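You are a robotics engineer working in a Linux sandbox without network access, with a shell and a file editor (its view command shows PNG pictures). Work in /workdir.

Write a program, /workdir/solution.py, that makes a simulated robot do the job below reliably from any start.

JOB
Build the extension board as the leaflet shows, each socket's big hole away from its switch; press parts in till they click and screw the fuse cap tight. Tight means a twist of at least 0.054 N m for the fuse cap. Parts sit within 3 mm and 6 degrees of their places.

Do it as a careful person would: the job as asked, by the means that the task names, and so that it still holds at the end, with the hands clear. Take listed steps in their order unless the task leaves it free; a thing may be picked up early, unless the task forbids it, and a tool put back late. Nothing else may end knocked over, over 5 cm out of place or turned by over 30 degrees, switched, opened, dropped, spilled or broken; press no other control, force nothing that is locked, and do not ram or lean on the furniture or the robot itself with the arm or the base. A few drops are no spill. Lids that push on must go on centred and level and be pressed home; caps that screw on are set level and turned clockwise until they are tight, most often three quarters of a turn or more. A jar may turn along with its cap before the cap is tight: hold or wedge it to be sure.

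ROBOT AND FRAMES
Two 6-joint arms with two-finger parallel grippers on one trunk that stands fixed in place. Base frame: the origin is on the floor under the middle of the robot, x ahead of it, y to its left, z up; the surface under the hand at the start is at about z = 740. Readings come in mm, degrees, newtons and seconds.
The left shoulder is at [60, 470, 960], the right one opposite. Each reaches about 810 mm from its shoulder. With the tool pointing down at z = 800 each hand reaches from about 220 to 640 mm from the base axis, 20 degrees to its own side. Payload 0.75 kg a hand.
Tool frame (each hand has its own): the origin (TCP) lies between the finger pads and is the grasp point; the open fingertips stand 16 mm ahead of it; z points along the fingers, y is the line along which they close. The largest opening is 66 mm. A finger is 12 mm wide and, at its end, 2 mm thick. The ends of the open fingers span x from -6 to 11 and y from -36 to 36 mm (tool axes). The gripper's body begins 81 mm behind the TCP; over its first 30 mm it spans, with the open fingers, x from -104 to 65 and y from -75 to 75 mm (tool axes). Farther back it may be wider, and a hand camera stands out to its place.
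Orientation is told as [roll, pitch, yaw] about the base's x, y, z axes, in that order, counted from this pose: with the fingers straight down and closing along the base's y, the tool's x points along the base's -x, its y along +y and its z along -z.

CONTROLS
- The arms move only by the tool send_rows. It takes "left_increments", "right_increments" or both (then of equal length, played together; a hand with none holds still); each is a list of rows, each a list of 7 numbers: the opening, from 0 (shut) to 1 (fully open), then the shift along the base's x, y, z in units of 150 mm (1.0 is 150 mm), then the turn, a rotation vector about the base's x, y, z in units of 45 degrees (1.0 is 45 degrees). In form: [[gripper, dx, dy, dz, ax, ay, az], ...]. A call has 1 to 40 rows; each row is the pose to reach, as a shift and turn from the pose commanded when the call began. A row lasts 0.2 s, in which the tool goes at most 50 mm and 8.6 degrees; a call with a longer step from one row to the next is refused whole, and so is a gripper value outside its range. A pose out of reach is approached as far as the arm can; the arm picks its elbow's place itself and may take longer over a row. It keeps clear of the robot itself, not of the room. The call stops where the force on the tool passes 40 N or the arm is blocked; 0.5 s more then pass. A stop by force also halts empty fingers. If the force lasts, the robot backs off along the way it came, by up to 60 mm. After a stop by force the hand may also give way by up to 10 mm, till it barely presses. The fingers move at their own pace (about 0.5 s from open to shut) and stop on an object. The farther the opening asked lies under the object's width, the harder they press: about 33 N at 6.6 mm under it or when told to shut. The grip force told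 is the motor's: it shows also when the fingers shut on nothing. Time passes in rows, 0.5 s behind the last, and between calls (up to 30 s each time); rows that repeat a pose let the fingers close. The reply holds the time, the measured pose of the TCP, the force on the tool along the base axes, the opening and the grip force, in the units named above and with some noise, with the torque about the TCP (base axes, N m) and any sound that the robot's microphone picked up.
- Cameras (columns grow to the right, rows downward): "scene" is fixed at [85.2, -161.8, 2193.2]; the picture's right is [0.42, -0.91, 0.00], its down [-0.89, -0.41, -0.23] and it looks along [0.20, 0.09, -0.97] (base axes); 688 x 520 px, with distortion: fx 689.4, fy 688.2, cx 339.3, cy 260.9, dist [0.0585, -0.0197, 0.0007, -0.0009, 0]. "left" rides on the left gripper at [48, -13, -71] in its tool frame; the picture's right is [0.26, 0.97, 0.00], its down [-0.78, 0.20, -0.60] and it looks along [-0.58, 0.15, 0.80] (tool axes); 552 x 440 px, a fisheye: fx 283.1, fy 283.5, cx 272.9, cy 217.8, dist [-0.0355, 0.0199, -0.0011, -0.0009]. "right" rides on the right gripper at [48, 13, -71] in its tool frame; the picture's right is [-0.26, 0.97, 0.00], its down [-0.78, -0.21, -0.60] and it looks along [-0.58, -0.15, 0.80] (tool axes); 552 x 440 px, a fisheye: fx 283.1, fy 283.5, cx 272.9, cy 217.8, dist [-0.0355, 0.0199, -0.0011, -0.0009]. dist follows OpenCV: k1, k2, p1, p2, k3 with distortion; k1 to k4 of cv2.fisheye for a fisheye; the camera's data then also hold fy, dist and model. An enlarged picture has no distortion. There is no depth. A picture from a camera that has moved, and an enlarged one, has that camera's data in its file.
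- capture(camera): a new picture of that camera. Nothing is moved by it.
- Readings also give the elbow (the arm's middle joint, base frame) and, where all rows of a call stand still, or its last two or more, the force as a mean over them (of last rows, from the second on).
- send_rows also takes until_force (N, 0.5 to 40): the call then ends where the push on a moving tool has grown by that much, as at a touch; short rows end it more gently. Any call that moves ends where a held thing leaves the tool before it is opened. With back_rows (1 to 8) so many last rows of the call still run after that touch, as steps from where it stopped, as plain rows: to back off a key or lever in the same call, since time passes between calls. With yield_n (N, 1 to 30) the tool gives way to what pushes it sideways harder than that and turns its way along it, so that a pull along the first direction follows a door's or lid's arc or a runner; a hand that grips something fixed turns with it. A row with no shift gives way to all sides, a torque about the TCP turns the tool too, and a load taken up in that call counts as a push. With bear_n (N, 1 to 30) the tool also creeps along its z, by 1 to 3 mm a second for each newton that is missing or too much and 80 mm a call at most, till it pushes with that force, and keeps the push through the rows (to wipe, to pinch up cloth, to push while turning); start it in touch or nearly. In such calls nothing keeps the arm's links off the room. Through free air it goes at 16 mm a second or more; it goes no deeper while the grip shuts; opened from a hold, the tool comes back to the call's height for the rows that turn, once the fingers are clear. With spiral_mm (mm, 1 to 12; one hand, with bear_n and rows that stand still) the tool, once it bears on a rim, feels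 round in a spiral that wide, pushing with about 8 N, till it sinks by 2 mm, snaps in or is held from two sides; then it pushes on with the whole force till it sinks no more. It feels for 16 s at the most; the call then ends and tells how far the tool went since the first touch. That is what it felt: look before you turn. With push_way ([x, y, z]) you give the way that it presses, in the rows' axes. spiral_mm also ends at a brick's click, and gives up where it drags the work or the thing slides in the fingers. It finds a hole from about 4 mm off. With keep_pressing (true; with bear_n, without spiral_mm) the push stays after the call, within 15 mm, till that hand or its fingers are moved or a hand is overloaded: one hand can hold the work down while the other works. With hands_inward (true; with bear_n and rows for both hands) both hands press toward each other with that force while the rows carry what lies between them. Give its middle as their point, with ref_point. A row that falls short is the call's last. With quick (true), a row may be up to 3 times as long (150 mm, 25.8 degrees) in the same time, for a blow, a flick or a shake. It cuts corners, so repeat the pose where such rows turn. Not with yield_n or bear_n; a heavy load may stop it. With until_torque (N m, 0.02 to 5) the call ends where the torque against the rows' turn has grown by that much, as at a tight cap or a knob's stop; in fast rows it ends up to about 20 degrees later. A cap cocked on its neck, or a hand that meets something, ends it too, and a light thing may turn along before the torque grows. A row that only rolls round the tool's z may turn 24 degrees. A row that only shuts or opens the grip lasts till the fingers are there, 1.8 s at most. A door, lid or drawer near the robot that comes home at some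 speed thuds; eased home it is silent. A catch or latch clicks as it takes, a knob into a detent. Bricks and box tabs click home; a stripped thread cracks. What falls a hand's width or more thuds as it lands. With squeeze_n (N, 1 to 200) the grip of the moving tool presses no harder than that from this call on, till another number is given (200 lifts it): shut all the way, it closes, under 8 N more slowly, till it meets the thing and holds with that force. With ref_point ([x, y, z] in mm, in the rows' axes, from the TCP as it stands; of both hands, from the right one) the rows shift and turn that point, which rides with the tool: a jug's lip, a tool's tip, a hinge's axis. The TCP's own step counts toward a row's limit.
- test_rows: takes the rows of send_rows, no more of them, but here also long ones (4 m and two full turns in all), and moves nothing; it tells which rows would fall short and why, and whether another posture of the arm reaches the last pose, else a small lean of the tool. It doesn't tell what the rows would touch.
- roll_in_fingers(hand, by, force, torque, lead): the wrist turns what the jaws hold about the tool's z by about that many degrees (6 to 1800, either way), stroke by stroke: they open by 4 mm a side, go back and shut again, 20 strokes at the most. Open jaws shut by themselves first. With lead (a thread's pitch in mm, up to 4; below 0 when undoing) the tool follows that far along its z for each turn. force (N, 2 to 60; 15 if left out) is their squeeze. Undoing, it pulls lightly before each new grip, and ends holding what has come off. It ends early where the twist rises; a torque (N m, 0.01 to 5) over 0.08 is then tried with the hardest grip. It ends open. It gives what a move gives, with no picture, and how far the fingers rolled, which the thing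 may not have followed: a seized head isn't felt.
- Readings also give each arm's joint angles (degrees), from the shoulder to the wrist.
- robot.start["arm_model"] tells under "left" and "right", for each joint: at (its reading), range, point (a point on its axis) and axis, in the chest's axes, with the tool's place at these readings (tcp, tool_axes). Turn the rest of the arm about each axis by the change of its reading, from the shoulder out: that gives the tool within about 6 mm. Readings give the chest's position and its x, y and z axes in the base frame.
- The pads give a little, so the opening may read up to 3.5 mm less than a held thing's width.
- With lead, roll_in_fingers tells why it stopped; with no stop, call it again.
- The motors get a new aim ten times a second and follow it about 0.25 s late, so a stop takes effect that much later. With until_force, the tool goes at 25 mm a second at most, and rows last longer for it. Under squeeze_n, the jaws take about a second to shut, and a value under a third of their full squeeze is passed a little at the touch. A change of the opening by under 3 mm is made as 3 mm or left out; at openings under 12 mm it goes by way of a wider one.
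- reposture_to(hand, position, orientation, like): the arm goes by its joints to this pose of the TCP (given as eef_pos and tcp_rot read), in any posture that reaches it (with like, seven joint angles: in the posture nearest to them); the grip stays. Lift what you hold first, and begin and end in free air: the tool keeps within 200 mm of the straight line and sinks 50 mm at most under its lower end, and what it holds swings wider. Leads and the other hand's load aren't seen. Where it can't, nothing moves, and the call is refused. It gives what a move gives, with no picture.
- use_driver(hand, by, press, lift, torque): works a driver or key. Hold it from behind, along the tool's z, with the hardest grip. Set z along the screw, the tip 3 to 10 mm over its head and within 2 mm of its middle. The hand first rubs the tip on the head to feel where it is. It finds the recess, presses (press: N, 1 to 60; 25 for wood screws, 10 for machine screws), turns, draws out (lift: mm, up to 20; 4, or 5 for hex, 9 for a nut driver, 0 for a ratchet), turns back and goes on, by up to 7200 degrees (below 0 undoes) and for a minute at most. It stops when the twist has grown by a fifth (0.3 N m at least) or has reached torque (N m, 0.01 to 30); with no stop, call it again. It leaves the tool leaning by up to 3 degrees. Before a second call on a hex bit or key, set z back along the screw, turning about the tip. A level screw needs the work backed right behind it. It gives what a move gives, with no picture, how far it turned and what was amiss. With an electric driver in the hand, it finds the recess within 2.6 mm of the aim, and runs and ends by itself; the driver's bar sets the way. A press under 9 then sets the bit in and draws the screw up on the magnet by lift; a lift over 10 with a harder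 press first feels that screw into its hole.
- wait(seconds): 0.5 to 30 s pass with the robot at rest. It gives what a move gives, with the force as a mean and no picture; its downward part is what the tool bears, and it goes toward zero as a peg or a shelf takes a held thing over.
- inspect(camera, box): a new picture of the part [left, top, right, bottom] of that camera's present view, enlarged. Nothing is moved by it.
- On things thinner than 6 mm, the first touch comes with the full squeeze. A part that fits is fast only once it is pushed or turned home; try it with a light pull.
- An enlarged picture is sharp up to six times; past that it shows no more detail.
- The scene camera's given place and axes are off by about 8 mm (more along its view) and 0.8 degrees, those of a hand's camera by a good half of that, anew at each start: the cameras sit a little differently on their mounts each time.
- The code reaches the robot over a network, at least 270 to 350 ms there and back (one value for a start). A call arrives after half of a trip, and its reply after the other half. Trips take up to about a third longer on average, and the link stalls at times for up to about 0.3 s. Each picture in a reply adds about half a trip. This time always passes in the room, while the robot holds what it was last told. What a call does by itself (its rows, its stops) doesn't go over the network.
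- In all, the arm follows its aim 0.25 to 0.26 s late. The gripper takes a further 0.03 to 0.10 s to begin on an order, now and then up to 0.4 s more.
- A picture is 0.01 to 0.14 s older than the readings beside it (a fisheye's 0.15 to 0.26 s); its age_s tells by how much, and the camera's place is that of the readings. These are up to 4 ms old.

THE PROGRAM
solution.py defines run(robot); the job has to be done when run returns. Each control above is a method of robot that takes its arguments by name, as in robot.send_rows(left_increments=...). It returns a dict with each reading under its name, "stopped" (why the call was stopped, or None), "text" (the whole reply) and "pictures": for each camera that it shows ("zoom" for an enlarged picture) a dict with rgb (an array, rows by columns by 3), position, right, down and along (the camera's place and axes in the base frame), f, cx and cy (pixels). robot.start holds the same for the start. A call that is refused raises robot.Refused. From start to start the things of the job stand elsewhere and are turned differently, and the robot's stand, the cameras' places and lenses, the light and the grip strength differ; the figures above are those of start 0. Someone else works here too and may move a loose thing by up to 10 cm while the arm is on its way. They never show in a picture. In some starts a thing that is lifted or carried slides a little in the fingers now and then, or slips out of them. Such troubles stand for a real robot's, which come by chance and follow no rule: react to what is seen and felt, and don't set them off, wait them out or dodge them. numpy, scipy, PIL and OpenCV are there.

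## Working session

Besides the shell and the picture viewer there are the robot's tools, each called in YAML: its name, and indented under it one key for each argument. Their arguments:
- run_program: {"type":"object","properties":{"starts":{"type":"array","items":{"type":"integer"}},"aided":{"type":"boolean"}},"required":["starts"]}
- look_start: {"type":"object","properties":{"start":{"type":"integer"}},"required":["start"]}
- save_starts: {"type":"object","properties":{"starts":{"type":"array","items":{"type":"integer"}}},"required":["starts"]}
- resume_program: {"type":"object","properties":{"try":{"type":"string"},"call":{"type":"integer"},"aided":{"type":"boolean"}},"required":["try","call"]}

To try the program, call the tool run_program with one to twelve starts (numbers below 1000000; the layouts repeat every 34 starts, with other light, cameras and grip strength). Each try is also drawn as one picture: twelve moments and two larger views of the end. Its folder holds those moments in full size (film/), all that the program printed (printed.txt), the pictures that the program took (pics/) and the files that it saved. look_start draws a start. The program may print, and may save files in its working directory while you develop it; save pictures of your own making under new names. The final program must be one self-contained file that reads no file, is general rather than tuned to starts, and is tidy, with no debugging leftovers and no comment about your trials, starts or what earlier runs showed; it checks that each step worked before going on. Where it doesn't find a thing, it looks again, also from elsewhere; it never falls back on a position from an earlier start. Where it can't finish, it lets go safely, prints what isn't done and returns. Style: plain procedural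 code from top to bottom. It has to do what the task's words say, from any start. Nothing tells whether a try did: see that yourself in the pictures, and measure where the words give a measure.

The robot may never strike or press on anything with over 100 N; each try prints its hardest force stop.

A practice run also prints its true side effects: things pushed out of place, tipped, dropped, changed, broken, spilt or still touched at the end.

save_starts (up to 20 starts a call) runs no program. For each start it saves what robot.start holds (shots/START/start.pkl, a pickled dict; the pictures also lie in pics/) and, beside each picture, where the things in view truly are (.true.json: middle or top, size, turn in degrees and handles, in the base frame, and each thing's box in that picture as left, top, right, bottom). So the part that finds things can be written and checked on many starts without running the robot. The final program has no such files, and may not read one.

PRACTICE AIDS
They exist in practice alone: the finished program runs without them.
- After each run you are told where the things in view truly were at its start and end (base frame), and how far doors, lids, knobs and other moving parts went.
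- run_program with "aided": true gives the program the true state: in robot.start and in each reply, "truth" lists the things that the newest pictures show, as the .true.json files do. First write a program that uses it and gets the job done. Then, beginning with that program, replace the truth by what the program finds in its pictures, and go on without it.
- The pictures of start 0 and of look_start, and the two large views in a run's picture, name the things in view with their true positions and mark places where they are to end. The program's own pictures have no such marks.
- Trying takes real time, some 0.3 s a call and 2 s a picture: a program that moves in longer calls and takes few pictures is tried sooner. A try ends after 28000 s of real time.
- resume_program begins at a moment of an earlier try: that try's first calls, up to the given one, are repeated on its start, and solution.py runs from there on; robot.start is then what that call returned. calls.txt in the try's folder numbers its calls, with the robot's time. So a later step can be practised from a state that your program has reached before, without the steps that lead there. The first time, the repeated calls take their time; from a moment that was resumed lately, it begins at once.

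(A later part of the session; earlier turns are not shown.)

```bash
cd /workdir && cat src/30_arms.py src/50_clearance.py src/60_calibrating.py src/65_planning.py src/85_screwing.py
```

```text
# ---------------------------------------------------------------- the arms
# Joint angles are those that the motors read. An arm's calibration turns them into true poses.
# The joints are soft, so a motor's aim has to lead the joint by its friction, sag and load.

SHOULDERS = {"left": np.array([60.0, 470.0, 960.0]), "right": np.array([60.0, -470.0, 960.0])}
CAMERA_PLACES = {"left": (48, -12.7, -71), "right": (48, 12.7, -71)}
UPPER_ARM = np.array([59.55, 0.0, 300.0])
FOREARM, WRIST = 300.0, 199.8
DOWN = np.diag([-1.0, 1.0, -1.0])
LOWEST = np.array([-165.0, -25.0, 20.0, -130.0, 16.0, -166.0])
HIGHEST = np.array([165.0, 71.5, 165.0, 130.0, 119.0, 166.0])
STIFFNESS = np.array([43.0, 265.0, 227.0, 10.0, 37.0, 10.0])
FULL_OPENING = 66.0


def forward(hand, q):
    R = rz(q[..., 0]) @ ry(q[..., 1])
    p = SHOULDERS[hand] + R @ UPPER_ARM
    R = R @ ry(q[..., 2])
    p = p + R[..., 2] * FOREARM
    R = R @ rz(q[..., 3]) @ ry(q[..., 4]) @ rz(q[..., 5])
    return pose(R, p + R[..., 2] * WRIST)


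def backward(hand, T):
    """The joint angles for a pose, with the elbow up; the arm is stretched if it is too far."""
    wrist = T[..., :3, 3] - T[..., :3, 2] * WRIST - SHOULDERS[hand]
    upper, crank = np.hypot(UPPER_ARM[0], UPPER_ARM[2]), np.arctan2(UPPER_ARM[0], UPPER_ARM[2])
    cosine = np.clip(((wrist ** 2).sum(-1) - upper ** 2 - FOREARM ** 2) / (2 * upper * FOREARM), -1, 1)
    bend = np.arccos(cosine)
    lean = (np.arctan2(np.hypot(wrist[..., 0], wrist[..., 1]), wrist[..., 2]) - crank
            - np.arctan2(FOREARM * np.sin(bend), upper + FOREARM * cosine))
    q = [heading(wrist), lean / DEG, (bend + crank) / DEG]
    M = ry(-q[1] - q[2]) @ rz(-q[0]) @ T[..., :3, :3]
    return np.stack(q + [heading(M[..., 2]), np.arccos(np.clip(M[..., 2, 2], -1, 1)) / DEG,
                         heading(M[..., 2, :2] * (-1, 1))], -1)


def leeway(q):
    """How far the joint angles lie within their ranges."""
    return np.minimum(q - LOWEST, HIGHEST - q).min(-1)


def true_pose(arm, q):
    return arm["foot"] @ forward(arm["hand"], q + arm["offsets"])


def tool_pose(arm):
    return true_pose(arm, arm["joints"])


def held_pose(arm):
    return tool_pose(arm) @ arm["in hand"]


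def joints_for(arm, T):
    return backward(arm["hand"], inv(arm["foot"]) @ T) - arm["offsets"]


def lag(q, way):
    """By how much the aims lead the joints while these move this way (-1 to 1 for each)."""
    load = 0.84 * np.sin((q[1] + 11) * DEG) + 0.62 * np.sin((q[1] + q[2]) * DEG)
    load += 0.07 * (ry(q[1] + q[2]) @ rz(q[3]) @ ry(q[4]))[0, 2]
    friction = np.array([0.15, 0.15 + 0.6 * abs(load), 0.36, 0.17, 0.21, 0.1])
    return np.array([0, -0.03 - load, -0.42, 0, 0, 0]) + friction * way


def strain(arm, q, point, force):
    """By how much the aims lead the joints while this point of the tool pushes with a force."""
    local = apply(inv(true_pose(arm, q)), point)
    motion = (apply(true_pose(arm, q + np.eye(6) * 0.01), local[None])[:, 0] - point) / (10 * DEG)
    return motion @ force / STIFFNESS / DEG


def given_pose(picture):
    axes = np.array([picture["right"], picture["down"], picture["along"]]).T
    return pose(Rotation.from_matrix(axes).as_matrix(), picture["position"])


def read_pose(reply, hand):
    roll, pitch, yaw = reply[hand + "_tcp_rot"]
    return pose(rz(yaw) @ ry(pitch) @ rx(roll) @ DOWN, reply[hand + "_eef_pos"])


def take_readings(world, reply):
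    for hand, arm in world["arms"].items():
        arm["joints"] = backward(hand, read_pose(reply, hand))
        arm["opening"] = reply[hand + "_opening"]
        arm["force"] = np.array(reply[hand + "_wrist_force"])
    return reply


def new_arm(start, hand):
    """The camera's given place is shifted against the tool's reading, by the same amount in all postures."""
    lens, read = start["pictures"][hand], read_pose(start, hand)
    camera = pose((inv(read) @ given_pose(lens))[:3, :3], CAMERA_PLACES[hand])
    return {"hand": hand, "offsets": np.zeros(6), "foot": np.eye(4), "lens error": np.eye(4), "lens": lens,
            "camera": camera, "camera shift": (given_pose(lens) - read @ camera)[:3, 3],
            "bias": np.zeros(6), "grip": FULL_OPENING, "held": None, "clicks": 0}


def reposture(world, arm, q):
    """Goes to joint angles through free air. Afterwards the commanded pose is known again."""
    T = forward(arm["hand"], q)
    sign = -1 if arm["hand"] == "left" else 1
    reply = world["robot"].reposture_to(
        hand=arm["hand"], position=T[:3, 3].tolist(),
        orientation=Rotation.from_matrix(T[:3, :3] @ DOWN).as_euler("xyz", degrees=True).tolist(),
        like=[float(angle) for angle in (sign * q[0], q[1], 0, q[2], sign * q[3], q[4], sign * q[5])])
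    arm.update(aim=q, target=q, way=np.zeros(6), unsure=False)
    return take_readings(world, reply)


def play(world, arm, aims, **options):
    """Sends the motors through these aims, one to a row or more where the step is long."""
    hand = arm["hand"]
    path = [arm["aim"]]
    for q in aims:
        count = 1
        while True:
            steps = np.linspace(path[-1], q, count + 1)
            poses = forward(hand, steps)
            twists = [twist_to(A, B) for A, B in zip(poses, poses[1:])]
            longest = max(max(norm(twist[:3]) / 46, norm(twist[3:]) / 8.2) for twist in twists)
            if longest <= 1:
                break
            count = max(count + 1, int(count * longest))
        path += list(steps[1:])
    for first in range(0, len(path) - 1, 40):
        poses = forward(hand, np.array(path[first:first + 41]))
        rows = [[arm["grip"] / FULL_OPENING, *(twist_to(poses[0], T) / np.repeat((150, 45), 3)).tolist()]
                for T in poses[1:]]
        reply = take_readings(world, world["robot"].send_rows(**{hand + "_increments": rows}, **options))
        arm["aim"] = path[first + len(rows)]
        arm["clicks"] += reply["text"].count("snap")
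        if reply["stopped"] or "out of reach" in reply["text"]:
            arm.update(aim=arm["joints"], target=arm["joints"], way=np.zeros(6), unsure=True)
            break
    return reply


# ---------------------------------------------------------------- keeping clear of things
# The room is a map of heights with cells of 1 mm. What clears it stays clear when raised.

MAP_LOW, MAP_SIZE = np.array([100, -720]), np.array([820, 1600])
MARGINS = (2, 5, 10)
OVERHEAD = {"f": 1e6, "centre": np.zeros(2),
            "pose": pose(np.array([[0, 1, 0], [1, 0, 0], [0, 0, -1.0]]), (*MAP_LOW, TABLE + 1e6))}


def frame_points(x0, x1, y0, y1, z, spacing):
    """Points along the sides of a level rectangle."""
    corners = level(rectangle(x1 - x0, y1 - y0, (x0 + x1) / 2, (y0 + y1) / 2), z)
    return np.vstack([np.linspace(a, b, int(norm(b - a) / spacing) + 1, endpoint=False)
                      for a, b in zip(corners, np.roll(corners, 1, 0))])


def finger_points(heights, spacing):
    """Points on both fingers when they are shut."""
    half = np.vstack([frame_points(*(np.interp(-z, -FINGER[:, 0], FINGER[:, k]) for k in (1, 2, 3, 4)), z, spacing)
                      for z in heights]) + (0, 0.01, 0)
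    return np.vstack([half, half * (1, -1, 1)])


FINGERTIP = np.array([2.8, 0, 16])
TIP_POINTS = finger_points((16, 12, 8, 3, -3, -9, -14), 7)
ROOT_POINTS = finger_points((-24, -35, -50, -65), 20)
BODY_POINTS = np.vstack([frame_points(*section, 18) for section in (
    (-35, 30, -75, 75, -81), (-35, 30, -75, 75, -115), (30, 66, -34, 34, -70), (30, 66, -34, 34, -97),
    (-104, -70, -23, 23, -88), (-117, -70, -23, 23, -108), (-110, -60, -23, 23, -135),
    (-40, 40, -40, 40, -160), (-40, 40, -45, 45, -210))])


def opened(points, opening):
    return points + np.sign(points[:, 1:2]) * (0, opening / 2, 0)


def room_heights(world):
    """The table, the robot's stand, the wall and the leaflet."""
    x, y = np.ogrid[:MAP_SIZE[0], :MAP_SIZE[1]]
    x, y = x + MAP_LOW[0], y + MAP_LOW[1]
    heights = np.full(MAP_SIZE, TABLE, np.float32)
    stand = np.mean([apply(arm["foot"], SHOULDERS[hand]) for hand, arm in world["arms"].items()], 0)
    heights[(x < stand[0] + 118) & (np.abs(y - stand[1]) < 620)] = 834
    heights[np.hypot(x - stand[0], np.abs(y - stand[1]) - 470) < 115] = 940
    foot = world["leaflet"]
    behind, along = ((x - foot[0, 3]) * foot[0, k] + (y - foot[1, 3]) * foot[1, k] for k in (0, 1))
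    sheet = (behind > -6) & (np.abs(along) < LEAFLET_WIDTH / 2 + 15)
    heights[sheet] = TABLE + np.minimum((behind[sheet] + 10) / np.tan(27 * DEG), 280)
    heights[:, y[0] > world["wall"]] = 2000
    return heights


def relief(world, without=()):
    """The heights of the room and its things, grown sideways by each of the margins."""
    things = [(MODELS[thing["kind"]], thing["pose"]) for thing in world["things"]
              if thing["state"] in STANDING and not any(thing is other for other in without)]
    nearness = draw(OVERHEAD, things, (0, 0, *MAP_SIZE[::-1]))[0].astype(float)
    heights = np.maximum(world["room"], TABLE + 1e6 - 1 / np.maximum(nearness, 1e-9)).astype(np.float32)
    maps = []
    for step in np.diff((0, *MARGINS)):
        heights = cv2.dilate(heights, cv2.getStructuringElement(cv2.MORPH_ELLIPSE, (2 * int(step) + 1,) * 2))
        maps.append(heights)
    return maps


def clearances(maps, poses, points):
    """For each map and each pose, how high the lowest of these points stays above the map."""
    gaps = np.zeros((len(maps), len(poses)), np.float32)
    points = points.T.astype(np.float32)
    for first in range(0, len(poses), 2000):
        T = poses[first:first + 2000].astype(np.float32)
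        x, y, z = (T[:, k, :3] @ points + T[:, k, 3:] for k in range(3))
        cells = (np.clip((x + np.float32(0.5 - MAP_LOW[0])).astype(np.int32), 0, MAP_SIZE[0] - 1) * MAP_SIZE[1]
                 + np.clip((y + np.float32(0.5 - MAP_LOW[1])).astype(np.int32), 0, MAP_SIZE[1] - 1))
        for k, heights in enumerate(maps):
            gaps[k, first:first + 2000] = (z - heights.take(cells)).min(1)
    return gaps


def near_stand(arm, q, points):
    """True where the robot, by its own reckoning, would not let these points come so near to its stand."""
    X = apply(forward(arm["hand"], q), points)
    return ((X[..., 0] < 183) & (X[..., 2] < 840)).any(-1)


def hand_points(arm):
    """Points on the whole hand and on what it holds."""
    points = [opened(TIP_POINTS, arm["opening"]), opened(ROOT_POINTS, arm["opening"]), BODY_POINTS]
    if arm["held"]:
        low, high = bounds(arm["held"]["kind"])
        points += [apply(arm["in hand"], frame_points(low[0], high[0], low[1], high[1], z, 12))
                   for z in (low[2], high[2])]
    return np.vstack(points)


# ---------------------------------------------------------------- calibrating the arms on the shell
# An arm's errors: six joint offsets, the shift and tilt of its foot, the shift and turn of its camera.

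ERROR_SIZES = np.array([2.5, 1.5, 1.5, 4, 4, 4, 20, 20, 6, 0.4, 0.4, 4, 4, 4, 0.5, 0.5, 0.5])


def with_errors(arm, errors):
    shoulder, eye = pose(p=SHOULDERS[arm["hand"]]), pose(p=arm["camera"][:3, 3])
    return {"offsets": errors[:6], "foot": nudged(shoulder, np.r_[errors[6:11], 0]) @ inv(shoulder),
            "lens error": nudged(eye, errors[11:]) @ inv(eye)}


def seen_at(arm, errors, view):
    """Where a view puts the shell if the arm has these errors."""
    trial = {**arm, **with_errors(arm, errors)}
    return true_pose(trial, view["joints"]) @ trial["lens error"] @ view["shell"]


def sensitivity(arm, errors, view):
    T = seen_at(arm, errors, view)
    return np.array([twist_to(T, seen_at(arm, errors + step, view)) for step in np.eye(17) * 0.01]).T / 0.01


def fit_errors(arm, errors, views, shell):
    """The errors that best explain the views, their covariance and each view's misfit."""
    for _ in range(4):
        information, pull, misfits = np.diag(ERROR_SIZES ** -2), -errors / ERROR_SIZES ** 2, []
        for view in views:
            J, residual = sensitivity(arm, errors, view), twist_to(seen_at(arm, errors, view), shell)
            weight = np.linalg.inv(2 * view["covariance"] + spread(0.4, 0.08))
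            misfits.append(residual @ weight @ residual)
            weight /= 1 + misfits[-1] / 20 * (len(views) > 4)
            information += J.T @ weight @ J
            pull += J.T @ weight @ residual
        errors = errors + np.linalg.solve(information, pull)
    return errors, np.linalg.inv(information), np.array(misfits)


def calibrate(world, arm):
    """Looks at the shell in many postures, till enough views agree on the arm's errors."""
    shell, maps = world["board"]["pose"], relief(world)
    park(world, but=arm)
    choices = []
    for x, distance in ((-50, 200), (50, 200), (0, 280), (0, 400)):
        q, lines = viewpoints(arm, maps, apply(shell, (x, 0, 20)), distance)
        choices += list(q[(lines[:, 2] < -np.cos(55 * DEG)) & (np.abs(q[:, 5]) < 130) & (np.abs(q[:, 3]) < 90)])
    choices = np.array(choices)
    errors, covariance, views, misfits = np.zeros(17), np.diag(ERROR_SIZES ** 2), [], []
    novelty = -np.abs(choices - np.median(choices, 0)).sum(1)
    for attempt in range(18):
        travel(world, arm, choices[novelty.argmax()])
        apart = np.linalg.norm((choices - choices[novelty.argmax()]) * (3, 3, 2, 1, 1.5, 0.6), axis=1)
        novelty = np.minimum(novelty, apart) if attempt else apart
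        picture = hand_picture(world, arm, surroundings("shell", shell, 12 if len(views) > 3 else 40), 1000)
        view = {"joints": arm["joints"], "shell": picture["mounted"] @ inv(picture["pose"]) @ shell}
        J = sensitivity(arm, errors, view)
        fit = locate(picture, MODELS["shell"], shell, J @ covariance @ J.T + spread(2, 0.5), [fingers(arm)])
        if fit and fit["score"] > 0.55:
            fit = refine(picture, MODELS["shell"], fit["pose"], fit["pose"], spread(20, 5), [fingers(arm)], (3, 2))
            view.update(shell=picture["mounted"] @ inv(picture["pose"]) @ fit["pose"], covariance=fit["covariance"])
            views.append(view)
            errors, covariance, misfits = fit_errors(arm, errors, views, shell)
            arm.update(with_errors(arm, errors))
            trace("view", arm["hand"], arm["joints"].round(), round(fit["score"], 2), misfits.round(), picture=picture, fits=[fit])
        if np.sum(np.less(misfits, 30)) >= 11:
            trace("errors", errors, np.sqrt(np.diag(covariance)))
            return
    raise Setback(f"the {arm['hand']} camera's views of the shell don't agree")


# ---------------------------------------------------------------- choosing grasps
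# A part that no hand can take straight to its place is put down on the way, once or twice.

# Ways to hold each kind: the part's axis along which the fingers close, the width, the point between
# the pads, how low and how far to the side of it a fingertip may go, the most tilt, and a cost.
CLOSINGS = {"x": rz(90), "y": np.eye(3), "z": rx(90)}
GRIPS = {
    **{name: [("y", 7.7, (x, 0, z), 5, 99, 45, abs(x) / 25 + (z > 11) * 2)
              for x in (0, -26, 26, -52, 52) for z in (11, 16)] for name in RAIL_PLACES},
    "surge guard": [("y", 40, (0, 0, 11), 3.5, 9, 110, 0), ("x", 24, (0, 0, 11), 3.5, 17, 110, 0)],
    "frame": [("y", 20.5, (-4, -6.75, 8.5), 6, 99, 10, 0), ("y", 59.5, (-4, -26.25, 8.5), 3.5, 99, 35, 3.5)]
    + [("x", 15, (x, 16, 8.5), 6, 99, 35, 2) for x in (-30, 22)],
    "charger": [("y", 45, (0, 0, 24), 4.5, 8, 180, 0), ("x", 22, (0, 0, 24), 4.5, 19, 180, 0.5),
                ("z", 28, (0, 0, 14), 99, 6, 135, 2)],
    "socket": [("y", 45, (0, 0, 24), 4.5, 19, 180, 0), ("x", 44, (0, 0, 24), 4.5, 19, 180, 0)],
    "switch": [("y", 30, (0, 0, 24), 4.5, 8, 180, 0), ("x", 22, (0, 0, 24), 4.5, 12, 180, 0),
               ("z", 29, (0, 0, 14.5), 99, 6, 135, 2)],
    "holder": [("y", 19.6, (0, 0, 24), 4.5, 7, 120, 0), ("z", 36, (0, 0, 18), 99, 5, 135, 3)],
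    "lamp": [("y", 14, (0, 0, 24.5), 5, 4.7, 120, 0), ("z", 30, (0, 0, 15), 99, 4, 135, 3)],
    "cover": [("y", 56.8, (-4, -27.6, 8), 5, 99, 35, 0), ("y", 15.1, (-4, -6.75, 8), 4.5, 99, 20, 1)]
    + [("x", 6.6, (x, 14, 8), 5, 99, 35, 3) for x in (-30, 22)],
    "fuse": [("y", 6, (0, 0, 26), 7, 1.8, 110, 0)],
    "cap": [("y", 22.3, (0, 0, 14), 7, 9, 110, 0)],
}

# How far the tool may lean on a round part that is put in, with the camera higher and lower: its foot must be seen.
LEANS = {"holder": (-16, 16), "lamp": (-16, 16), "fuse": (-11, 41), "cap": (-1, 1)}


def grasps_of(kind):
    """Poses of the tool in the part's frame, with each one's width and cost."""
    poses, widths, costs = [], [], []
    for line, width, point, low, side, most, cost in GRIPS[kind]:
        for tilt in np.arange(-most, most + 1, 5):
            for flip in (0, 180) if line != "z" or abs(tilt) >= 45 else ():
                R = ry(tilt) @ rz(flip) @ DOWN
                T = pose(R, -R @ (0 if kind == "cap" else 2.0, 0, 9))
                tips = apply(T, TIP_POINTS[TIP_POINTS[:, 2] > 7])
                way = -np.sign(tilt) * (20 < abs(tilt) < 160)
                T = shifted(T, (-way * max((way * tips[:, 0]).max() - side, 0), 0,
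                                max(-low - tips[:, 2].min(), 0) * (abs(tilt) < 115)))
                poses.append(pose(CLOSINGS[line], point) @ T)
                widths.append(width)
                costs.append(cost)
    return {"poses": np.array(poses), "widths": np.array(widths), "costs": np.array(costs)}


GRASPS = {kind: grasps_of(kind) for kind in GRIPS}


def equivalents(kind, T):
    """The poses of a part that can't be told from this one."""
    if kind in ROUND and abs(T[2, 2]) > 0.7:
        return T @ pose(rz(np.arange(0, 360, 15)))
    if kind in ROUND:
        return pose(rz(heading(T[:3, 2])) @ ry(np.arccos(T[2, 2]) / DEG), T[:3, 3])[None]
    return T @ pose(rz([0] if kind in ("socket", "frame", "cover") else [0, 180]))


def tool_costs(arm, maps, tools, openings, inserting=False):
    """The cost of coming down to each of these poses of the tool; infinite where the hand can't."""
    costs = np.full(len(tools), np.inf)
    index = np.flatnonzero(tools[:, 2, 2] < -np.cos(58 * DEG))
    q = joints_for(arm, tools[index])
    index, q = index[leeway(q) > 2], q[leeway(q) > 2]
    above = joints_for(arm, raised(tools[index], HOVER))
    room = np.minimum(leeway(q), leeway(above))
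    fine = (room > 2) & (np.abs(above - q).max(1) < 30)
    index, q, room = index[fine], q[fine], room[fine]
    tilt = np.arccos(np.minimum(-tools[index, 2, 2], 1)) / DEG
    costs[index] = (tilt / 35) ** 2 + np.maximum(1 - room / 12, 0) ** 2 * 3 + np.maximum(1 - q[:, 4] / 35, 0) * 4
    if inserting:
        eye = apply(tools[index], arm["camera"][None, :3, 3])[:, 0] - tools[index, :3, 3]
        costs[index] += np.maximum(0.65 - eye[:, 2] / np.linalg.norm(eye, axis=1), 0) * 12
        costs[index] += np.maximum(tilt - 38, 0) / 4
    for opening in np.unique(openings):
        some = index[openings[index] == opening]
        points = np.vstack([opened(ROOT_POINTS, opening), BODY_POINTS])
        tips = clearances(maps[:2], tools[some], opened(TIP_POINTS, opening))
        body = clearances(maps[1:], tools[some], points)
        close = tools[some, 0, 3] < 360
        costs[some[close][near_stand(arm, q[openings[index] == opening][close], points)]] = np.inf
        costs[some] += np.where((tips[0] < 1) | (body[0] < 4), np.inf,
                                1.5 * (tips[1] < 1) + 3 * np.clip(1 - body[1] / 15, 0, 1))
    return costs


def options(world, maps, kind, poses, spare, inserting=False):
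    """For each of these poses, the cost of each grasp of each hand, and the equivalent pose that has it."""
    variants = [equivalents(kind, T) for T in poses]
    ends = np.cumsum([len(group) for group in variants])[:-1]
    tools = (np.vstack(variants)[:, None] @ GRASPS[kind]["poses"]).reshape(-1, 4, 4)
    openings = np.minimum(GRASPS[kind]["widths"] + 2 * spare, FULL_OPENING)
    costs = np.hstack([tool_costs(arm, maps, tools, np.resize(openings, len(tools)), inserting).reshape(-1, len(openings))
                       for arm in world["arms"].values()])
    groups = np.split(costs, ends)
    return (np.array([group.min(0) for group in groups]),
            [group[cost.argmin(0)] for group, cost in zip(variants, groups)])


def stopovers(world, maps, kind, count, rests=None):
    """Free poses on the table at which a part could be put down, in its usual ways of resting or in these."""
    rng = np.random.default_rng(world["moves"])
    usual = RESTS[kind][:2 if kind in ("switch", "charger", "holder", "lamp") else 1]
    rests = np.array(rests or [resting(kind, rest) for rest in usual])
    spots = rng.uniform((230, -350, TABLE), (620, 480, TABLE), (40000, 3))
    spots[::2] = rng.uniform((230, -130, TABLE), (480, 130, TABLE), (20000, 3))
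    poses = pose(rz(rng.uniform(0, 360, len(spots))), spots)
    poses = poses @ rests[rng.integers(len(rests), size=len(spots))]
    low, high = bounds(kind)
    body = np.array(np.meshgrid(*(np.linspace(a, b, int((b - a) / 16) + 2) for a, b in zip(low, high)))).reshape(3, -1).T
    blocked = np.where((maps[2] > TABLE + 1) | ~world["table"], 1e4, 0).astype(np.float32)
    poses = poses[clearances([blocked], poses, apply(np.eye(4), [middle(kind)]))[0] > 0]
    return poses[clearances([blocked], poses, body)[0] > 0][:count]


def plan_move(world, thing, goal):
    """The next move of a part on its way to the goal; None if there is no way."""
    kind, maps = thing["kind"], relief(world, [thing])
    grasps = GRASPS[kind]
    extra = np.tile(grasps["costs"], 2)
    (start,), (starts,) = options(world, maps, kind, [thing["pose"]], 5)
    (end,), (ends,) = options(world, maps, kind, [goal], 2.5, inserting=True)
    lean = np.tile(heading(-grasps["poses"][:, 2, [2, 0]]), 2)
    end = end + np.where(lean == np.clip(lean, *LEANS.get(kind, (-180, 180))), 0, np.inf)
    for arm, costs, seats in zip(world["arms"].values(), end.reshape(2, -1), ends.reshape(2, -1, 1, 1, 4, 4)):
        room = leeway(joints_for(arm, seats @ tilted_poses(kind) @ grasps["poses"][:, None, None])).min(2)
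        costs += np.clip(10 - room.max(1), 0, 12) + (room < 6).mean(1) * 2
    total, target, final = start + end + extra + 20 * (kind in ROUND and thing.get("propped", 0)), ends, True
    if total.min() > 7:
        poses = stopovers(world, maps, kind, 150 if kind in ROUND else 400)
        costs, variants = options(world, maps, kind, poses, 5) if len(poses) else (np.zeros((0, len(end))), [])
        rest_of_way = (costs + end + extra).min(1)
        if len(poses) and (costs + start + rest_of_way[:, None]).min() > 8:
            onward = (costs + extra + rest_of_way[:, None]).min(0) + 4
            rest_of_way = np.minimum(rest_of_way, (costs + onward).min(1))
        detours = costs + start + extra + rest_of_way[:, None] + 4
        if len(poses) and detours.min() < total.min():
            best = detours.min(1).argmin()
            total, target, final = detours[best], variants[best], False
    best = total.argmin()
    if not np.isfinite(total[best]):
        return None
    hand, number = divmod(best, len(grasps["poses"]))
    return {"thing": thing, "arm": world["arms"][HANDS[hand]], "grasp": grasps["poses"][number], "final": final,
            "width": grasps["widths"][number], "opening": min(grasps["widths"][number] + 10, FULL_OPENING),
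            "from": starts[best], "to": target[best], "cost": total[best]}


def plan_haul(world, thing):
    """A move that only brings a part nearer, so that the fingers may take it askew; None if there is none."""
    kind, T, maps = thing["kind"], thing["pose"], relief(world, [thing])
    square = (equivalents(kind, T)[:, None] @ GRASPS[kind]["poses"]).reshape(-1, 4, 4)
    widths, extra = (np.resize(GRASPS[kind][key], len(square)) for key in ("widths", "costs"))
    tips, moves = pose(p=apply(square, [(2, 0, 14)])[:, 0]), []
    for roll, yaw, spare in itertools.product(range(-30, 31, 10), (0, -20, 20), (4.5, 3)):
        turned = rz(yaw) @ Rotation.from_rotvec(np.cross(square[:, :3, 1], UP) * roll * DEG).as_matrix()
        tools = tips @ pose(turned) @ inv(tips) @ square
        openings = np.minimum((widths + 2 * spare) / np.cos(roll * DEG) / np.cos(yaw * DEG), FULL_OPENING)
        lowest = apply(tools, TIP_POINTS)[..., 2].min(1) - np.abs(tools[:, 2, 1]) * openings / 2
        tools = raised(tools, np.clip(TABLE + 1.5 - lowest, 0, 3.5 if kind in ROUND else 5))
        for arm in world["arms"].values():
            costs = tool_costs(arm, maps, tools, openings) + extra / 2 + abs(roll) / 8 + abs(yaw) / 10 - spare
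            best = costs.argmin()
            moves.append({"thing": thing, "arm": arm, "grasp": inv(T) @ tools[best], "final": False, "from": T,
                          "width": widths[best], "opening": openings[best], "cost": costs[best]})
    move = min(moves, key=lambda move: move["cost"])
    maps = relief(finished(world), [thing])
    spots = stopovers(world, maps, kind, 300, [shifted(T, -np.r_[centre_of(thing)[:2], TABLE])])
    if not np.isfinite(move["cost"]) or not len(spots):
        return None
    costs = tool_costs(move["arm"], maps, raised(spots, 2) @ move["grasp"], np.full(len(spots), move["opening"] + 6))
    costs += options(world, maps, kind, spots, 5)[0].min(1)
    return {**move, "to": spots[costs.argmin()]} if np.isfinite(costs.min()) else None


def finished(world, before="fuse"):
    """The world with the board built up to the parts of one kind."""
    last = max(number for number, (kind, _) in enumerate(STEPS) if kind == before)
    built = [{"kind": kind, "pose": world["board"]["pose"] @ place, "state": "seated"} for kind, place in STEPS[:last]]
    return {**world, "things": world["things"] + built}


# ---------------------------------------------------------------- screwing the cap on
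# The wrist turns it stroke by stroke with a light grip, which slips before the thread could strip.

PITCH, TWIST, CAP_GRIP = 2.0, 0.08, 23.0


def clear_turn(world, arm, q):
    """The widest range of the last joint in which the hand's body keeps clear of everything."""
    angles = np.arange(-156.0, 157, 4)
    path = np.c_[np.tile(q[:5], (len(angles), 1)), angles]
    gaps = clearances(relief(world)[2:], true_pose(arm, path), BODY_POINTS)[0]
    blocked = np.r_[-1, np.flatnonzero((gaps < 5) | near_stand(arm, path, BODY_POINTS)), len(angles)]
    widest = np.diff(blocked).argmax()
    if np.diff(blocked)[widest] < 10:
        raise Setback("the hand has no room to turn the cap")
    return angles[blocked[widest] + 1], angles[blocked[widest + 1] - 1]


def turn_cap(world, arm, last):
    """One clockwise stroke up to this angle of the last joint; True if the growing twist ended it."""
    set_grip(world, arm, 0, squeeze_n=10)
    angles = np.arange(0, last - arm["target"][5], 8)[1:]
    if not len(angles):
        return False
    path = joints_for(arm, raised(true_pose(arm, arm["target"]), -PITCH * angles / 360))
    path[:, 5] += angles
    reply = follow(world, arm, path, pressing=True, until_torque=TWIST)
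    trace("stroke", angles[-1], arm["joints"][5], twist_to(true_pose(arm, path[-1]), tool_pose(arm))[:3], reply[arm["hand"] + "_moment"], arm["force"], arm["opening"])
    return "torque" in (reply["stopped"] or "")


def screw_tight(world, cap):
    """Goes on till the cap is right down and has twice stopped the wrist."""
    def grip_pose(R):
        return pose(R, apply(cap["pose"], (0, 0, cap["height"] + CAP_GRIP)))

    def upright(arm):
        return np.r_[joints_for(arm, raised(grip_pose(DOWN), 30))[:5], 0]

    arm, stops = min(world["arms"].values(), key=lambda arm: (leeway(upright(arm)) < 2, is_parked(arm))), 0
    park(world, but=arm)
    for _ in range(12):
        q = upright(arm)
        q[5], last = clear_turn(world, arm, joints_for(arm, grip_pose(DOWN)))
        arm["grip"] = 40
        travel(world, arm, q)
        look_at_seat(world, arm, cap)
        if stops >= 2 and cap["height"] < 1.5:
            return
        T = grip_pose(true_pose(arm, q)[:3, :3])
        arrive(world, arm, raised(T, 8), np.array([(0, 0, 9)]), 0.8)
        glide(world, arm, T, 3)
        stops = stops + 1 if turn_cap(world, arm, last) else 0
        set_grip(world, arm, 40)
        rise(world, arm, 30)
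    raise Setback("the cap doesn't get tight")
```

```bash
cd /workdir && cat dev/dbg.py dev/tracing.py dev/ed.py dev/lg.py dev/sum.sh dev/vutil.py; sed -n 1,90p src/10_shapes.py
```

```text
def off(world,arm,place): 
    P=inv(world['board']['pose']@place)@held_pose(arm);return np.r_[P[:3,3],rotvec(P[:3,:3])]
def cstate(world,arm,place,sg):
    F=FEET[arm['held']['kind']];a,b=F['size'];guide=F['guide']
    M=inv(world['board']['pose']@place)@held_pose(arm);c=np.r_[sg*(a,b)/2,0]
    p=apply(M,c)-c
    return np.r_[(rz(-heading(sg))[:2,:2]@p[:2] if arm['held']['kind'] in ROUND else p[:2]*np.sign(sg))*np.sign(F['spare']),guide-p[2],rotvec(M[:3,:3])]
_scene_tiles=scene_tiles
def scene_tiles(world):
    tiles=_scene_tiles(world)
    if not os.path.exists('tiles.pkl'): pickle.dump([{k:v for k,v in t.items() if k!='smooth'} for t in tiles],open('tiles.pkl','wb'))
    return tiles
import pickle,time,os,sys
from PIL import Image
np.set_printoptions(precision=2,suppress=True,linewidth=220)
TRACE={'n':0,'world':None}
import builtins
def log(*a,**k):
    with open('log.txt','a') as f: builtins.print(*a,file=f)
def print(*a,**k):
    log(*a);builtins.print(*a,flush=True)
def trace(*a,picture=None,fits=()):
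    tag=''
    if picture is not None:
        TRACE['n']+=1;tag='#%d'%TRACE['n']
        im=(255*(picture['rgb']/255.)**.7).astype(np.uint8)
        for r in fits:
            if r is None: continue
            px=project(picture,apply(r['pose'],r['edges']['points']))[0]
            for (u,v),m in zip(px,r['matched']):
                cv2.circle(im,(int(round(u)),int(round(v))),1,(0,255,0) if m>.5 else (255,0,255),-1)
        Image.fromarray(im).save('o%03d.jpg'%TRACE['n'],quality=88)
        pickle.dump({'jpg':cv2.imencode('.jpg',picture['rgb'],[1,96])[1],**{k:v for k,v in picture.items() if k not in('rgb','smooth')},
           'fits':[r and r['pose'] for r in fits],'tag':a[:2],'arms':{h:{k:v for k,v in arm.items() if k!='lens'} for h,arm in TRACE['world']['arms'].items()},
           'things':TRACE['world']['things']},open('p%03d.pkl'%TRACE['n'],'wb'))
    log('[%d]'%TRACE['world']['robot'].calls,*[str(x).replace('np.float64','') for x in a],tag,flush=True)
KNOWN=('time_s','eef_pos','tcp_rot','wrist_force','mean force','moment','opening','gripper_force','joint angles','elbow','chest position','chest axes','stops so far')
class Counted:
    def __init__(s,robot,calls=0): s.r=robot;s.calls=calls;s.start=robot.start;s.Refused=robot.Refused;s.last=robot.start
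    def __getattr__(s,name):
        def f(**k):
            r=getattr(s.r,name)(**k);s.calls+=1;s.last=r
            extra=[l for l in r['text'].split('\n') if l.split(':')[0].replace('left_','').replace('right_','') not in KNOWN and 'joints allow' not in l and name!='inspect']
            if extra: log('[%d] ROBOT'%s.calls,name,' | '.join(extra)[:400])
            return r
        return f
def checkpoint(world,name):
    pickle.dump({**{k:v for k,v in world.items() if k not in('robot','room','table')},'table':np.packbits(world['table']),'calls':world['robot'].calls,'start':{'pictures':{'scene':world['robot'].start['pictures']['scene']}}},open('ck_%s.pkl'%name,'wb'))
    log('CHECKPOINT',name,world['robot'].calls)
def restore(robot,f):
    w=pickle.load(open(f,'rb'));w['robot']=Counted(robot,w['calls']);w['robot'].start=w['start'];TRACE['world']=w
    w['table']=np.unpackbits(w['table']).reshape(MAP_SIZE)>0;w['room']=room_heights(w);take_readings(w,robot.start);return w
TUNE={}
def sub(f,a,b):
    f='/workdir/src/'+f if '/' not in f else f
    s=open(f).read();assert s.count(a)==1,(f,a,s.count(a));open(f,'w').write(s.replace(a,b))
def between(f,a,b,new):
    f='/workdir/src/'+f if '/' not in f else f
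    s=open(f).read();i=s.index(a);j=s.index(b,i+1) if b else len(s);open(f,'w').write(s[:i]+new+s[j:])
import sys,re
run,step=sys.argv[1],sys.argv[2]
skip=int(sys.argv[3]) if len(sys.argv)>3 else 0;n=int(sys.argv[4]) if len(sys.argv)>4 else 60
pat=sys.argv[5] if len(sys.argv)>5 else '.'
t=open('runs/%s/log.txt'%run).read()
t=t.split('===== %s '%step)[1].split('=====')[0] if step!='-' else t.split('=====')[0]
L=[l for l in t.split('\n') if not re.search('CHECKPOINT|corners',l) and re.search(pat,l)]
for l in L[skip:skip+n]:
    l=re.sub(r'-?\d+\.\d\d+',lambda m:'%.1f'%float(m.group()) if abs(float(m.group()))>1 else ('%.2f'%float(m.group())).replace('0.','.'),l)
    l=re.sub(r'\s+',' ',l.replace('array','').replace(',','').replace('(','').replace(')','')).replace('[ ','[').replace(' ]',']')
    print(l[:150])
print(len(L),'lines')
for d in runs/$1_*; do echo "$d $(grep -E 'TRIES' $d/log.txt | sed -E 's/.*TRIES (live |neutral |earth )?(....?).* ([0-9]) *$/\2\3/' | tr '\n' ' ')"; done
import json,sys,pickle,time
from PIL import Image
import os,glob
for f in sorted(glob.glob('/workdir/src/[0-9]*.py')):
    exec(compile(open(f).read(),f,'exec'))
np.set_printoptions(precision=2,suppress=True,linewidth=200)
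def mkpic(p):
    rgb=p['rgb']
    return {'rgb':rgb,'f':p['f'],'centre':np.array([p['cx'],p['cy']])-0.5,'smooth':cv2.GaussianBlur(rgb.astype(np.float32),(0,0),1.0),
      'pose':pose(Rotation.from_matrix(np.array([p['right'],p['down'],p['along']]).T).as_matrix(),p['position'])}
def loadpic(f):
    p=json.load(open(f[:-4]+'.json'));p['rgb']=np.array(Image.open(f).convert('RGB'));return mkpic(p)
def overlay(pic,fits,gamma=.7):
    im=(255*(pic['rgb']/255.)**gamma).astype(np.uint8)
    for r in fits:
        if r is None: continue
        px=project(pic,apply(r['pose'],r['edges']['points']))[0]
        for (u,v),m in zip(px,r['matched']):
            cv2.circle(im,(int(round(u)),int(round(v))),1,(0,255,0) if m>.5 else (255,0,255),-1)
    return im
def wire(pic,things,gamma=.7,im=None,col=(255,255,0)):
    if im is None: im=(255*(pic['rgb']/255.)**gamma).astype(np.uint8)
    h,w=im.shape[:2]
    n,f,c,o,s=draw(pic,things,(0,0,w,h));s=s[f]
    e=np.zeros((h,w),bool);e[:,:-1]|=s[:,1:]!=s[:,:-1];e[:-1]|=s[1:]!=s[:-1]
    im[e]=col;return im
def rectify(pic,T,z,ra,rb,s,grid=10,gamma=.7):
    A,B=np.meshgrid(np.arange(ra[0],ra[1],1/s),np.arange(rb[1],rb[0],-1/s))
    uv=project(pic,apply(T,np.stack([A,B,np.full(A.shape,z)],-1)))[0].astype(np.float32)
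    im=cv2.remap(pic['rgb'],uv[...,0],uv[...,1],cv2.INTER_CUBIC)
    im=(255*(im/255.)**gamma).astype(np.uint8)
    if grid:
        ov=im.copy()
        for x in range(int(np.ceil(ra[0]/grid))*grid,ra[1],grid):
            cv2.line(ov,(int((x-ra[0])*s),0),(int((x-ra[0])*s),9999),(0,255,255),1);cv2.putText(im,str(x),(int((x-ra[0])*s),10),0,.3,(255,255,0))
        for y in range(int(np.ceil(rb[0]/grid))*grid,rb[1],grid):
            cv2.line(ov,(0,int((rb[1]-y)*s)),(9999,int((rb[1]-y)*s)),(0,255,255),1);cv2.putText(im,str(y),(0,int((rb[1]-y)*s)),0,.3,(255,255,0))
        im=cv2.addWeighted(im,.75,ov,.25,0)
    return im
def grid(ims,cols,out,scale=1):
    h=max(i.shape[0] for i in ims);w=max(i.shape[1] for i in ims);rows=(len(ims)+cols-1)//cols
    M=np.zeros((h*rows,w*cols,3),np.uint8)
    for j,i in enumerate(ims): M[j//cols*h:j//cols*h+i.shape[0],j%cols*w:j%cols*w+i.shape[1]]=i
    if scale!=1: M=cv2.resize(M,None,fx=scale,fy=scale,interpolation=cv2.INTER_AREA)
    Image.fromarray(M).save(out)
TUNE={}
def trace(*a,**k): print(*a)
def fake_world(n):
    st=pickle.load(open(f'/workdir/shots/{n%34}/start.pkl','rb'))
    w={'arms':{h:new_arm(st,h) for h in HANDS},'moves':0};take_readings(w,st);return w
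def load_world(f):
    w=pickle.load(open(f,'rb'));w['table']=np.unpackbits(w['table']).reshape(MAP_SIZE)>0;w['room']=room_heights(w);return w
def loadp(f):
    d=pickle.load(open(f,'rb'));rgb=cv2.imdecode(d['jpg'],1)
    pic=make_picture(rgb,d['f'],d['centre'],d['pose']);return pic,d
def tagged(run,*pats):
    import re
    out=[]
    for l in open(run+'/log.txt'):
        m=re.search(r'#(\d+)\s*$',l)
        if m and any(re.search(p,l) for p in pats): out.append(run+'/p%03d.pkl'%int(m.group(1)))
    return out
# ---------------------------------------------------------------- solid models

NEAR = 12.0
COLOURS = {name: np.array(rgb, float) for name, rgb in {
    "table": (125, 125, 123), "shaded table": (103, 103, 102), "white": (210, 205, 195), "ivory": (185, 181, 168),
    "floor": (156, 152, 140), "shade": (68, 67, 63), "clip": (165, 160, 147), "grey": (135, 135, 135),
    "dark": (45, 46, 46), "black": (28, 28, 28), "steel": (170, 168, 165), "red": (175, 45, 36),
    "rocker": (155, 48, 42), "green": (52, 140, 65), "blue": (58, 110, 180), "orange": (195, 108, 38),
    "brass": (120, 92, 28), "wood": (146, 108, 66)}.items()}
OPPONENT = np.array([[0.58, 1.0, 0.6], [0.58, -1.0, 0.6], [0.58, 0.0, -1.2]], np.float32)


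def rectangle(length, width, x=0.0, y=0.0, radius=0.0):
    corners = []
    for k, (sx, sy) in enumerate(((1, 1), (-1, 1), (-1, -1), (1, -1))):
        for angle in np.linspace(0, 90, 4 if radius > 2 else 2) if radius else (0,):
            corners.append((x + sx * (length / 2 - radius) + radius * np.cos((90 * k + angle) * DEG),
                            y + sy * (width / 2 - radius) + radius * np.sin((90 * k + angle) * DEG)))
    return np.array(corners)


def circle(diameter, x=0.0, y=0.0):
    angles = np.arange(24) * 15 * DEG
    return np.c_[np.cos(angles), np.sin(angles)] * diameter * 0.503 + (x, y)


def level(outline, z):
    return np.c_[outline, np.full(len(outline), z)]


def patch(outline, z, colour):
    """A printed mark: one face that looks upward. A face is (rings, colour, starts a surface)."""
    return [([level(outline, z + 0.1)], colour, True)]


def walls(low, high, colour):
    """The faces between two rings; those that meet at a slight angle make one surface."""
    faces = []
    for k in range(len(low)):
        j = (k + 1) % len(low)
        corner = angle_between(low[k] - low[k - 1], low[j] - low[k]) > 35
        faces.append(([np.array([low[k], low[j], high[j], high[k]])], colour, corner or k == 0))
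    return faces


def prism(outline, bottom, top, colour, holes=()):
    rings = [outline] + [hole[::-1] for hole in holes]
    faces = [([level(ring, top) for ring in rings], colour, True),
             ([level(ring[::-1], bottom) for ring in rings], colour, True)]
    for ring in rings:
        faces += walls(level(ring, bottom), level(ring, top), colour)
    return faces


def lathe(profile, x=0.0, y=0.0):
    """A round part from (diameter, height, colour of the face that ends there), going up its outside."""
    rings = [level(circle(diameter, x, y), z) for diameter, z, _ in profile]
    faces = [([rings[0][::-1]], profile[0][2], True), ([rings[-1]], profile[-1][2], True)]
    for low, high, (diameter, z, colour) in zip(rings, rings[1:], profile[1:]):
        if low[0, 2] == z:
            faces.append(([low, high[::-1]] if low[0, 0] > high[0, 0] else [high[::-1], low], colour, True))
        else:
            faces += walls(low, high, colour)
    return faces


def placed(faces, T):
    return [([apply(T, ring) for ring in rings], colour, new) for rings, colour, new in faces]


def solid(faces):
    """Packs faces into the arrays that are drawn."""
    points, slices, normals, count = [], [], [], 0
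    for rings, _, _ in faces:
        normal = np.cross(rings[0], np.roll(rings[0], -1, 0)).sum(0)
        normals.append(normal / norm(normal))
        slices.append([])
        for ring in rings:
            slices[-1].append(slice(count, count + len(ring)))
            points.append(ring)
            count += len(ring)
    return {"points": np.vstack(points), "rings": slices, "normals": np.array(normals),
            "starts": np.array([rings[0].start for rings in slices]),
            "colours": np.array([COLOURS[colour] for _, colour, _ in faces]),
            "shiny": np.array([colour == "steel" for _, colour, _ in faces]),
            "surfaces": np.cumsum([new for _, _, new in faces]) - 1}
```

```bash
cd /workdir && grep -H "out of reach" runs/05[0-9]_*/log.txt runs/060*/log.txt | cut -c1-330 | head -20; ls runs | tail -30; du -sh runs; df -h . | tail -1
```

```text
runs/051_start16/log.txt:[798] ROBOT send_rows left hand out of reach, approached as far as the arm can: row 6 (row 6: joint 2 at its end (1 is at the shoulder); short by 3.0 mm and 0.0 degrees)
runs/054_start23/log.txt:[47] ROBOT send_rows right hand out of reach, approached as far as the arm can: row 1 (row 1: the arm would meet the other arm; short by 14.0 mm and 4.0 degrees)
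runs/054_start23/log.txt:[50] ROBOT send_rows right hand out of reach, approached as far as the arm can: row 1 (row 1: the arm would meet the other arm; short by 20.0 mm and 6.0 degrees)
runs/054_start23/log.txt:[53] ROBOT send_rows right hand out of reach, approached as far as the arm can: row 1 (row 1: the arm would meet the other arm; short by 25.0 mm and 4.0 degrees)
runs/054_start23/log.txt:[56] ROBOT send_rows right hand out of reach, approached as far as the arm can: row 1 (row 1: the arm would meet the other arm; short by 30.0 mm and 3.0 degrees)
runs/054_start23/log.txt:[59] ROBOT send_rows right hand out of reach, approached as far as the arm can: row 1 (row 1: the arm would meet the other arm; short by 7.0 mm and 4.0 degrees)
049_start18
049_start19
049_start20
049_start21
049_start22
049_start3
049_start5
049_start7
050_start17
051_start16
051_start20
051_start3
051_start7
052_start20
053_start20
053_start7
054_start13
054_start16
054_start2
054_start23
054_start26
054_start28
054_start6
054_start7
055_start7
056_start7
057_start7
058_start2
059_start7
060_start7
12G	runs
/dev/vda        252G   14G   68G  17% /
```

```bash
cd /workdir && cut -c1-260 runs/054_start23/log.txt | tail -32
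```

```text
[19] view left [ -1.  55.  37. -56. 113. -73.] 0.8 [3. 1. 1. 1.] #4
[22] view left [-92.  46.  57.  55. 101. 127.] 0.76 [3. 1. 0. 1. 1.] #5
[24] view left [-34. -19. 122.  -4.  48. 108.] 0.76 [3. 1. 1. 1. 1. 1.] #6
[26] view left [-57.  53.  29.  11. 109. -74.] 0.78 [4. 1. 1. 2. 1. 1. 2.] #7
[28] view left [ -61.  -11.  111.   13.   53. -126.] 0.85 [4. 2. 1. 2. 1. 1. 2. 2.] #8
[30] view left [  7.  18. 103. -56.  87. -15.] 0.76 [4. 2. 1. 2. 1. 1. 2. 2. 3.] #9
[33] view left [-66.  23. 115.  78.  32. 127.] 0.82 [3. 2. 1. 3. 1. 2. 2. 2. 2. 2.] #10
[35] view left [-93.  20.  94.  41.  88. -42.] 0.8 [3. 2. 1. 3. 1. 2. 2. 2. 2. 2. 0.] #11
[35] errors [-0.42  0.2  -0.44  0.51  1.39 -0.24  5.54  3.68  0.    0.04  0.02  3.28  5.31 -0.04  0.07  0.37 -0.08] [0.11 0.12 0.06 0.02 0.04 0.51 0.77 0.67 0.77 0.08 0.09 0.41 0.58 0.44 0.07 0.06 0.49] 
[38] view right [55. 46. 55.  1. 64. -5.] 0.78 [0.] #12
[40] view right [ 82.   5. 122. -88.  35. -88.] 0.81 [6. 1.] #13
[43] view right [ 35.   4. 124.  88.  38.  25.] 0.8 [19.  1.  3.] #14
[46] view right [  95.   59.   28.  -60.   95. -110.] 0.75 [20.  1.  3.  1.] #15
[47] ROBOT send_rows right hand out of reach, approached as far as the arm can: row 1 (row 1: the arm would meet the other arm; short by 14.0 mm and 4.0 degrees)
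[48] view right [  95.   60.   29.  -60.   95. -109.] 0.79 [26.  1.  2.  2.  2.] #16
[50] ROBOT send_rows right hand out of reach, approached as far as the arm can: row 1 (row 1: the arm would meet the other arm; short by 20.0 mm and 6.0 degrees)
[51] view right [  95.   60.   29.  -60.   95. -109.] 0.76 [27.  0.  2.  3.  1.  1.] #17
[53] ROBOT send_rows right hand out of reach, approached as far as the arm can: row 1 (row 1: the arm would meet the other arm; short by 25.0 mm and 4.0 degrees)
[54] view right [  95.   60.   29.  -60.   95. -109.] 0.81 [27.  1.  2.  3.  1.  1.  1.] #18
[56] ROBOT send_rows right hand out of reach, approached as far as the arm can: row 1 (row 1: the arm would meet the other arm; short by 30.0 mm and 3.0 degrees)
[57] view right [  95.   60.   29.  -60.   95. -109.] 0.8 [27.  1.  2.  3.  1.  2.  1.  0.] #19
[59] ROBOT send_rows right hand out of reach, approached as far as the arm can: row 1 (row 1: the arm would meet the other arm; short by 7.0 mm and 4.0 degrees)
[60] view right [  95.   59.   28.  -59.   95. -109.] 0.8 [27.  1.  2.  3.  1.  1.  1.  0.  0.] #20
Setback: it found no way there; nothing moved.
Setback: it found no way there; nothing moved.
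Setback: it found no way there; nothing moved.
Setback: it found no way there; nothing moved.
Setback: it found no way there; nothing moved.
Setback: it found no way there; nothing moved.
Setback: it found no way there; nothing moved.
Setback: it found no way there; nothing moved.
Nothing is done: the right arm can't be calibrated.
```

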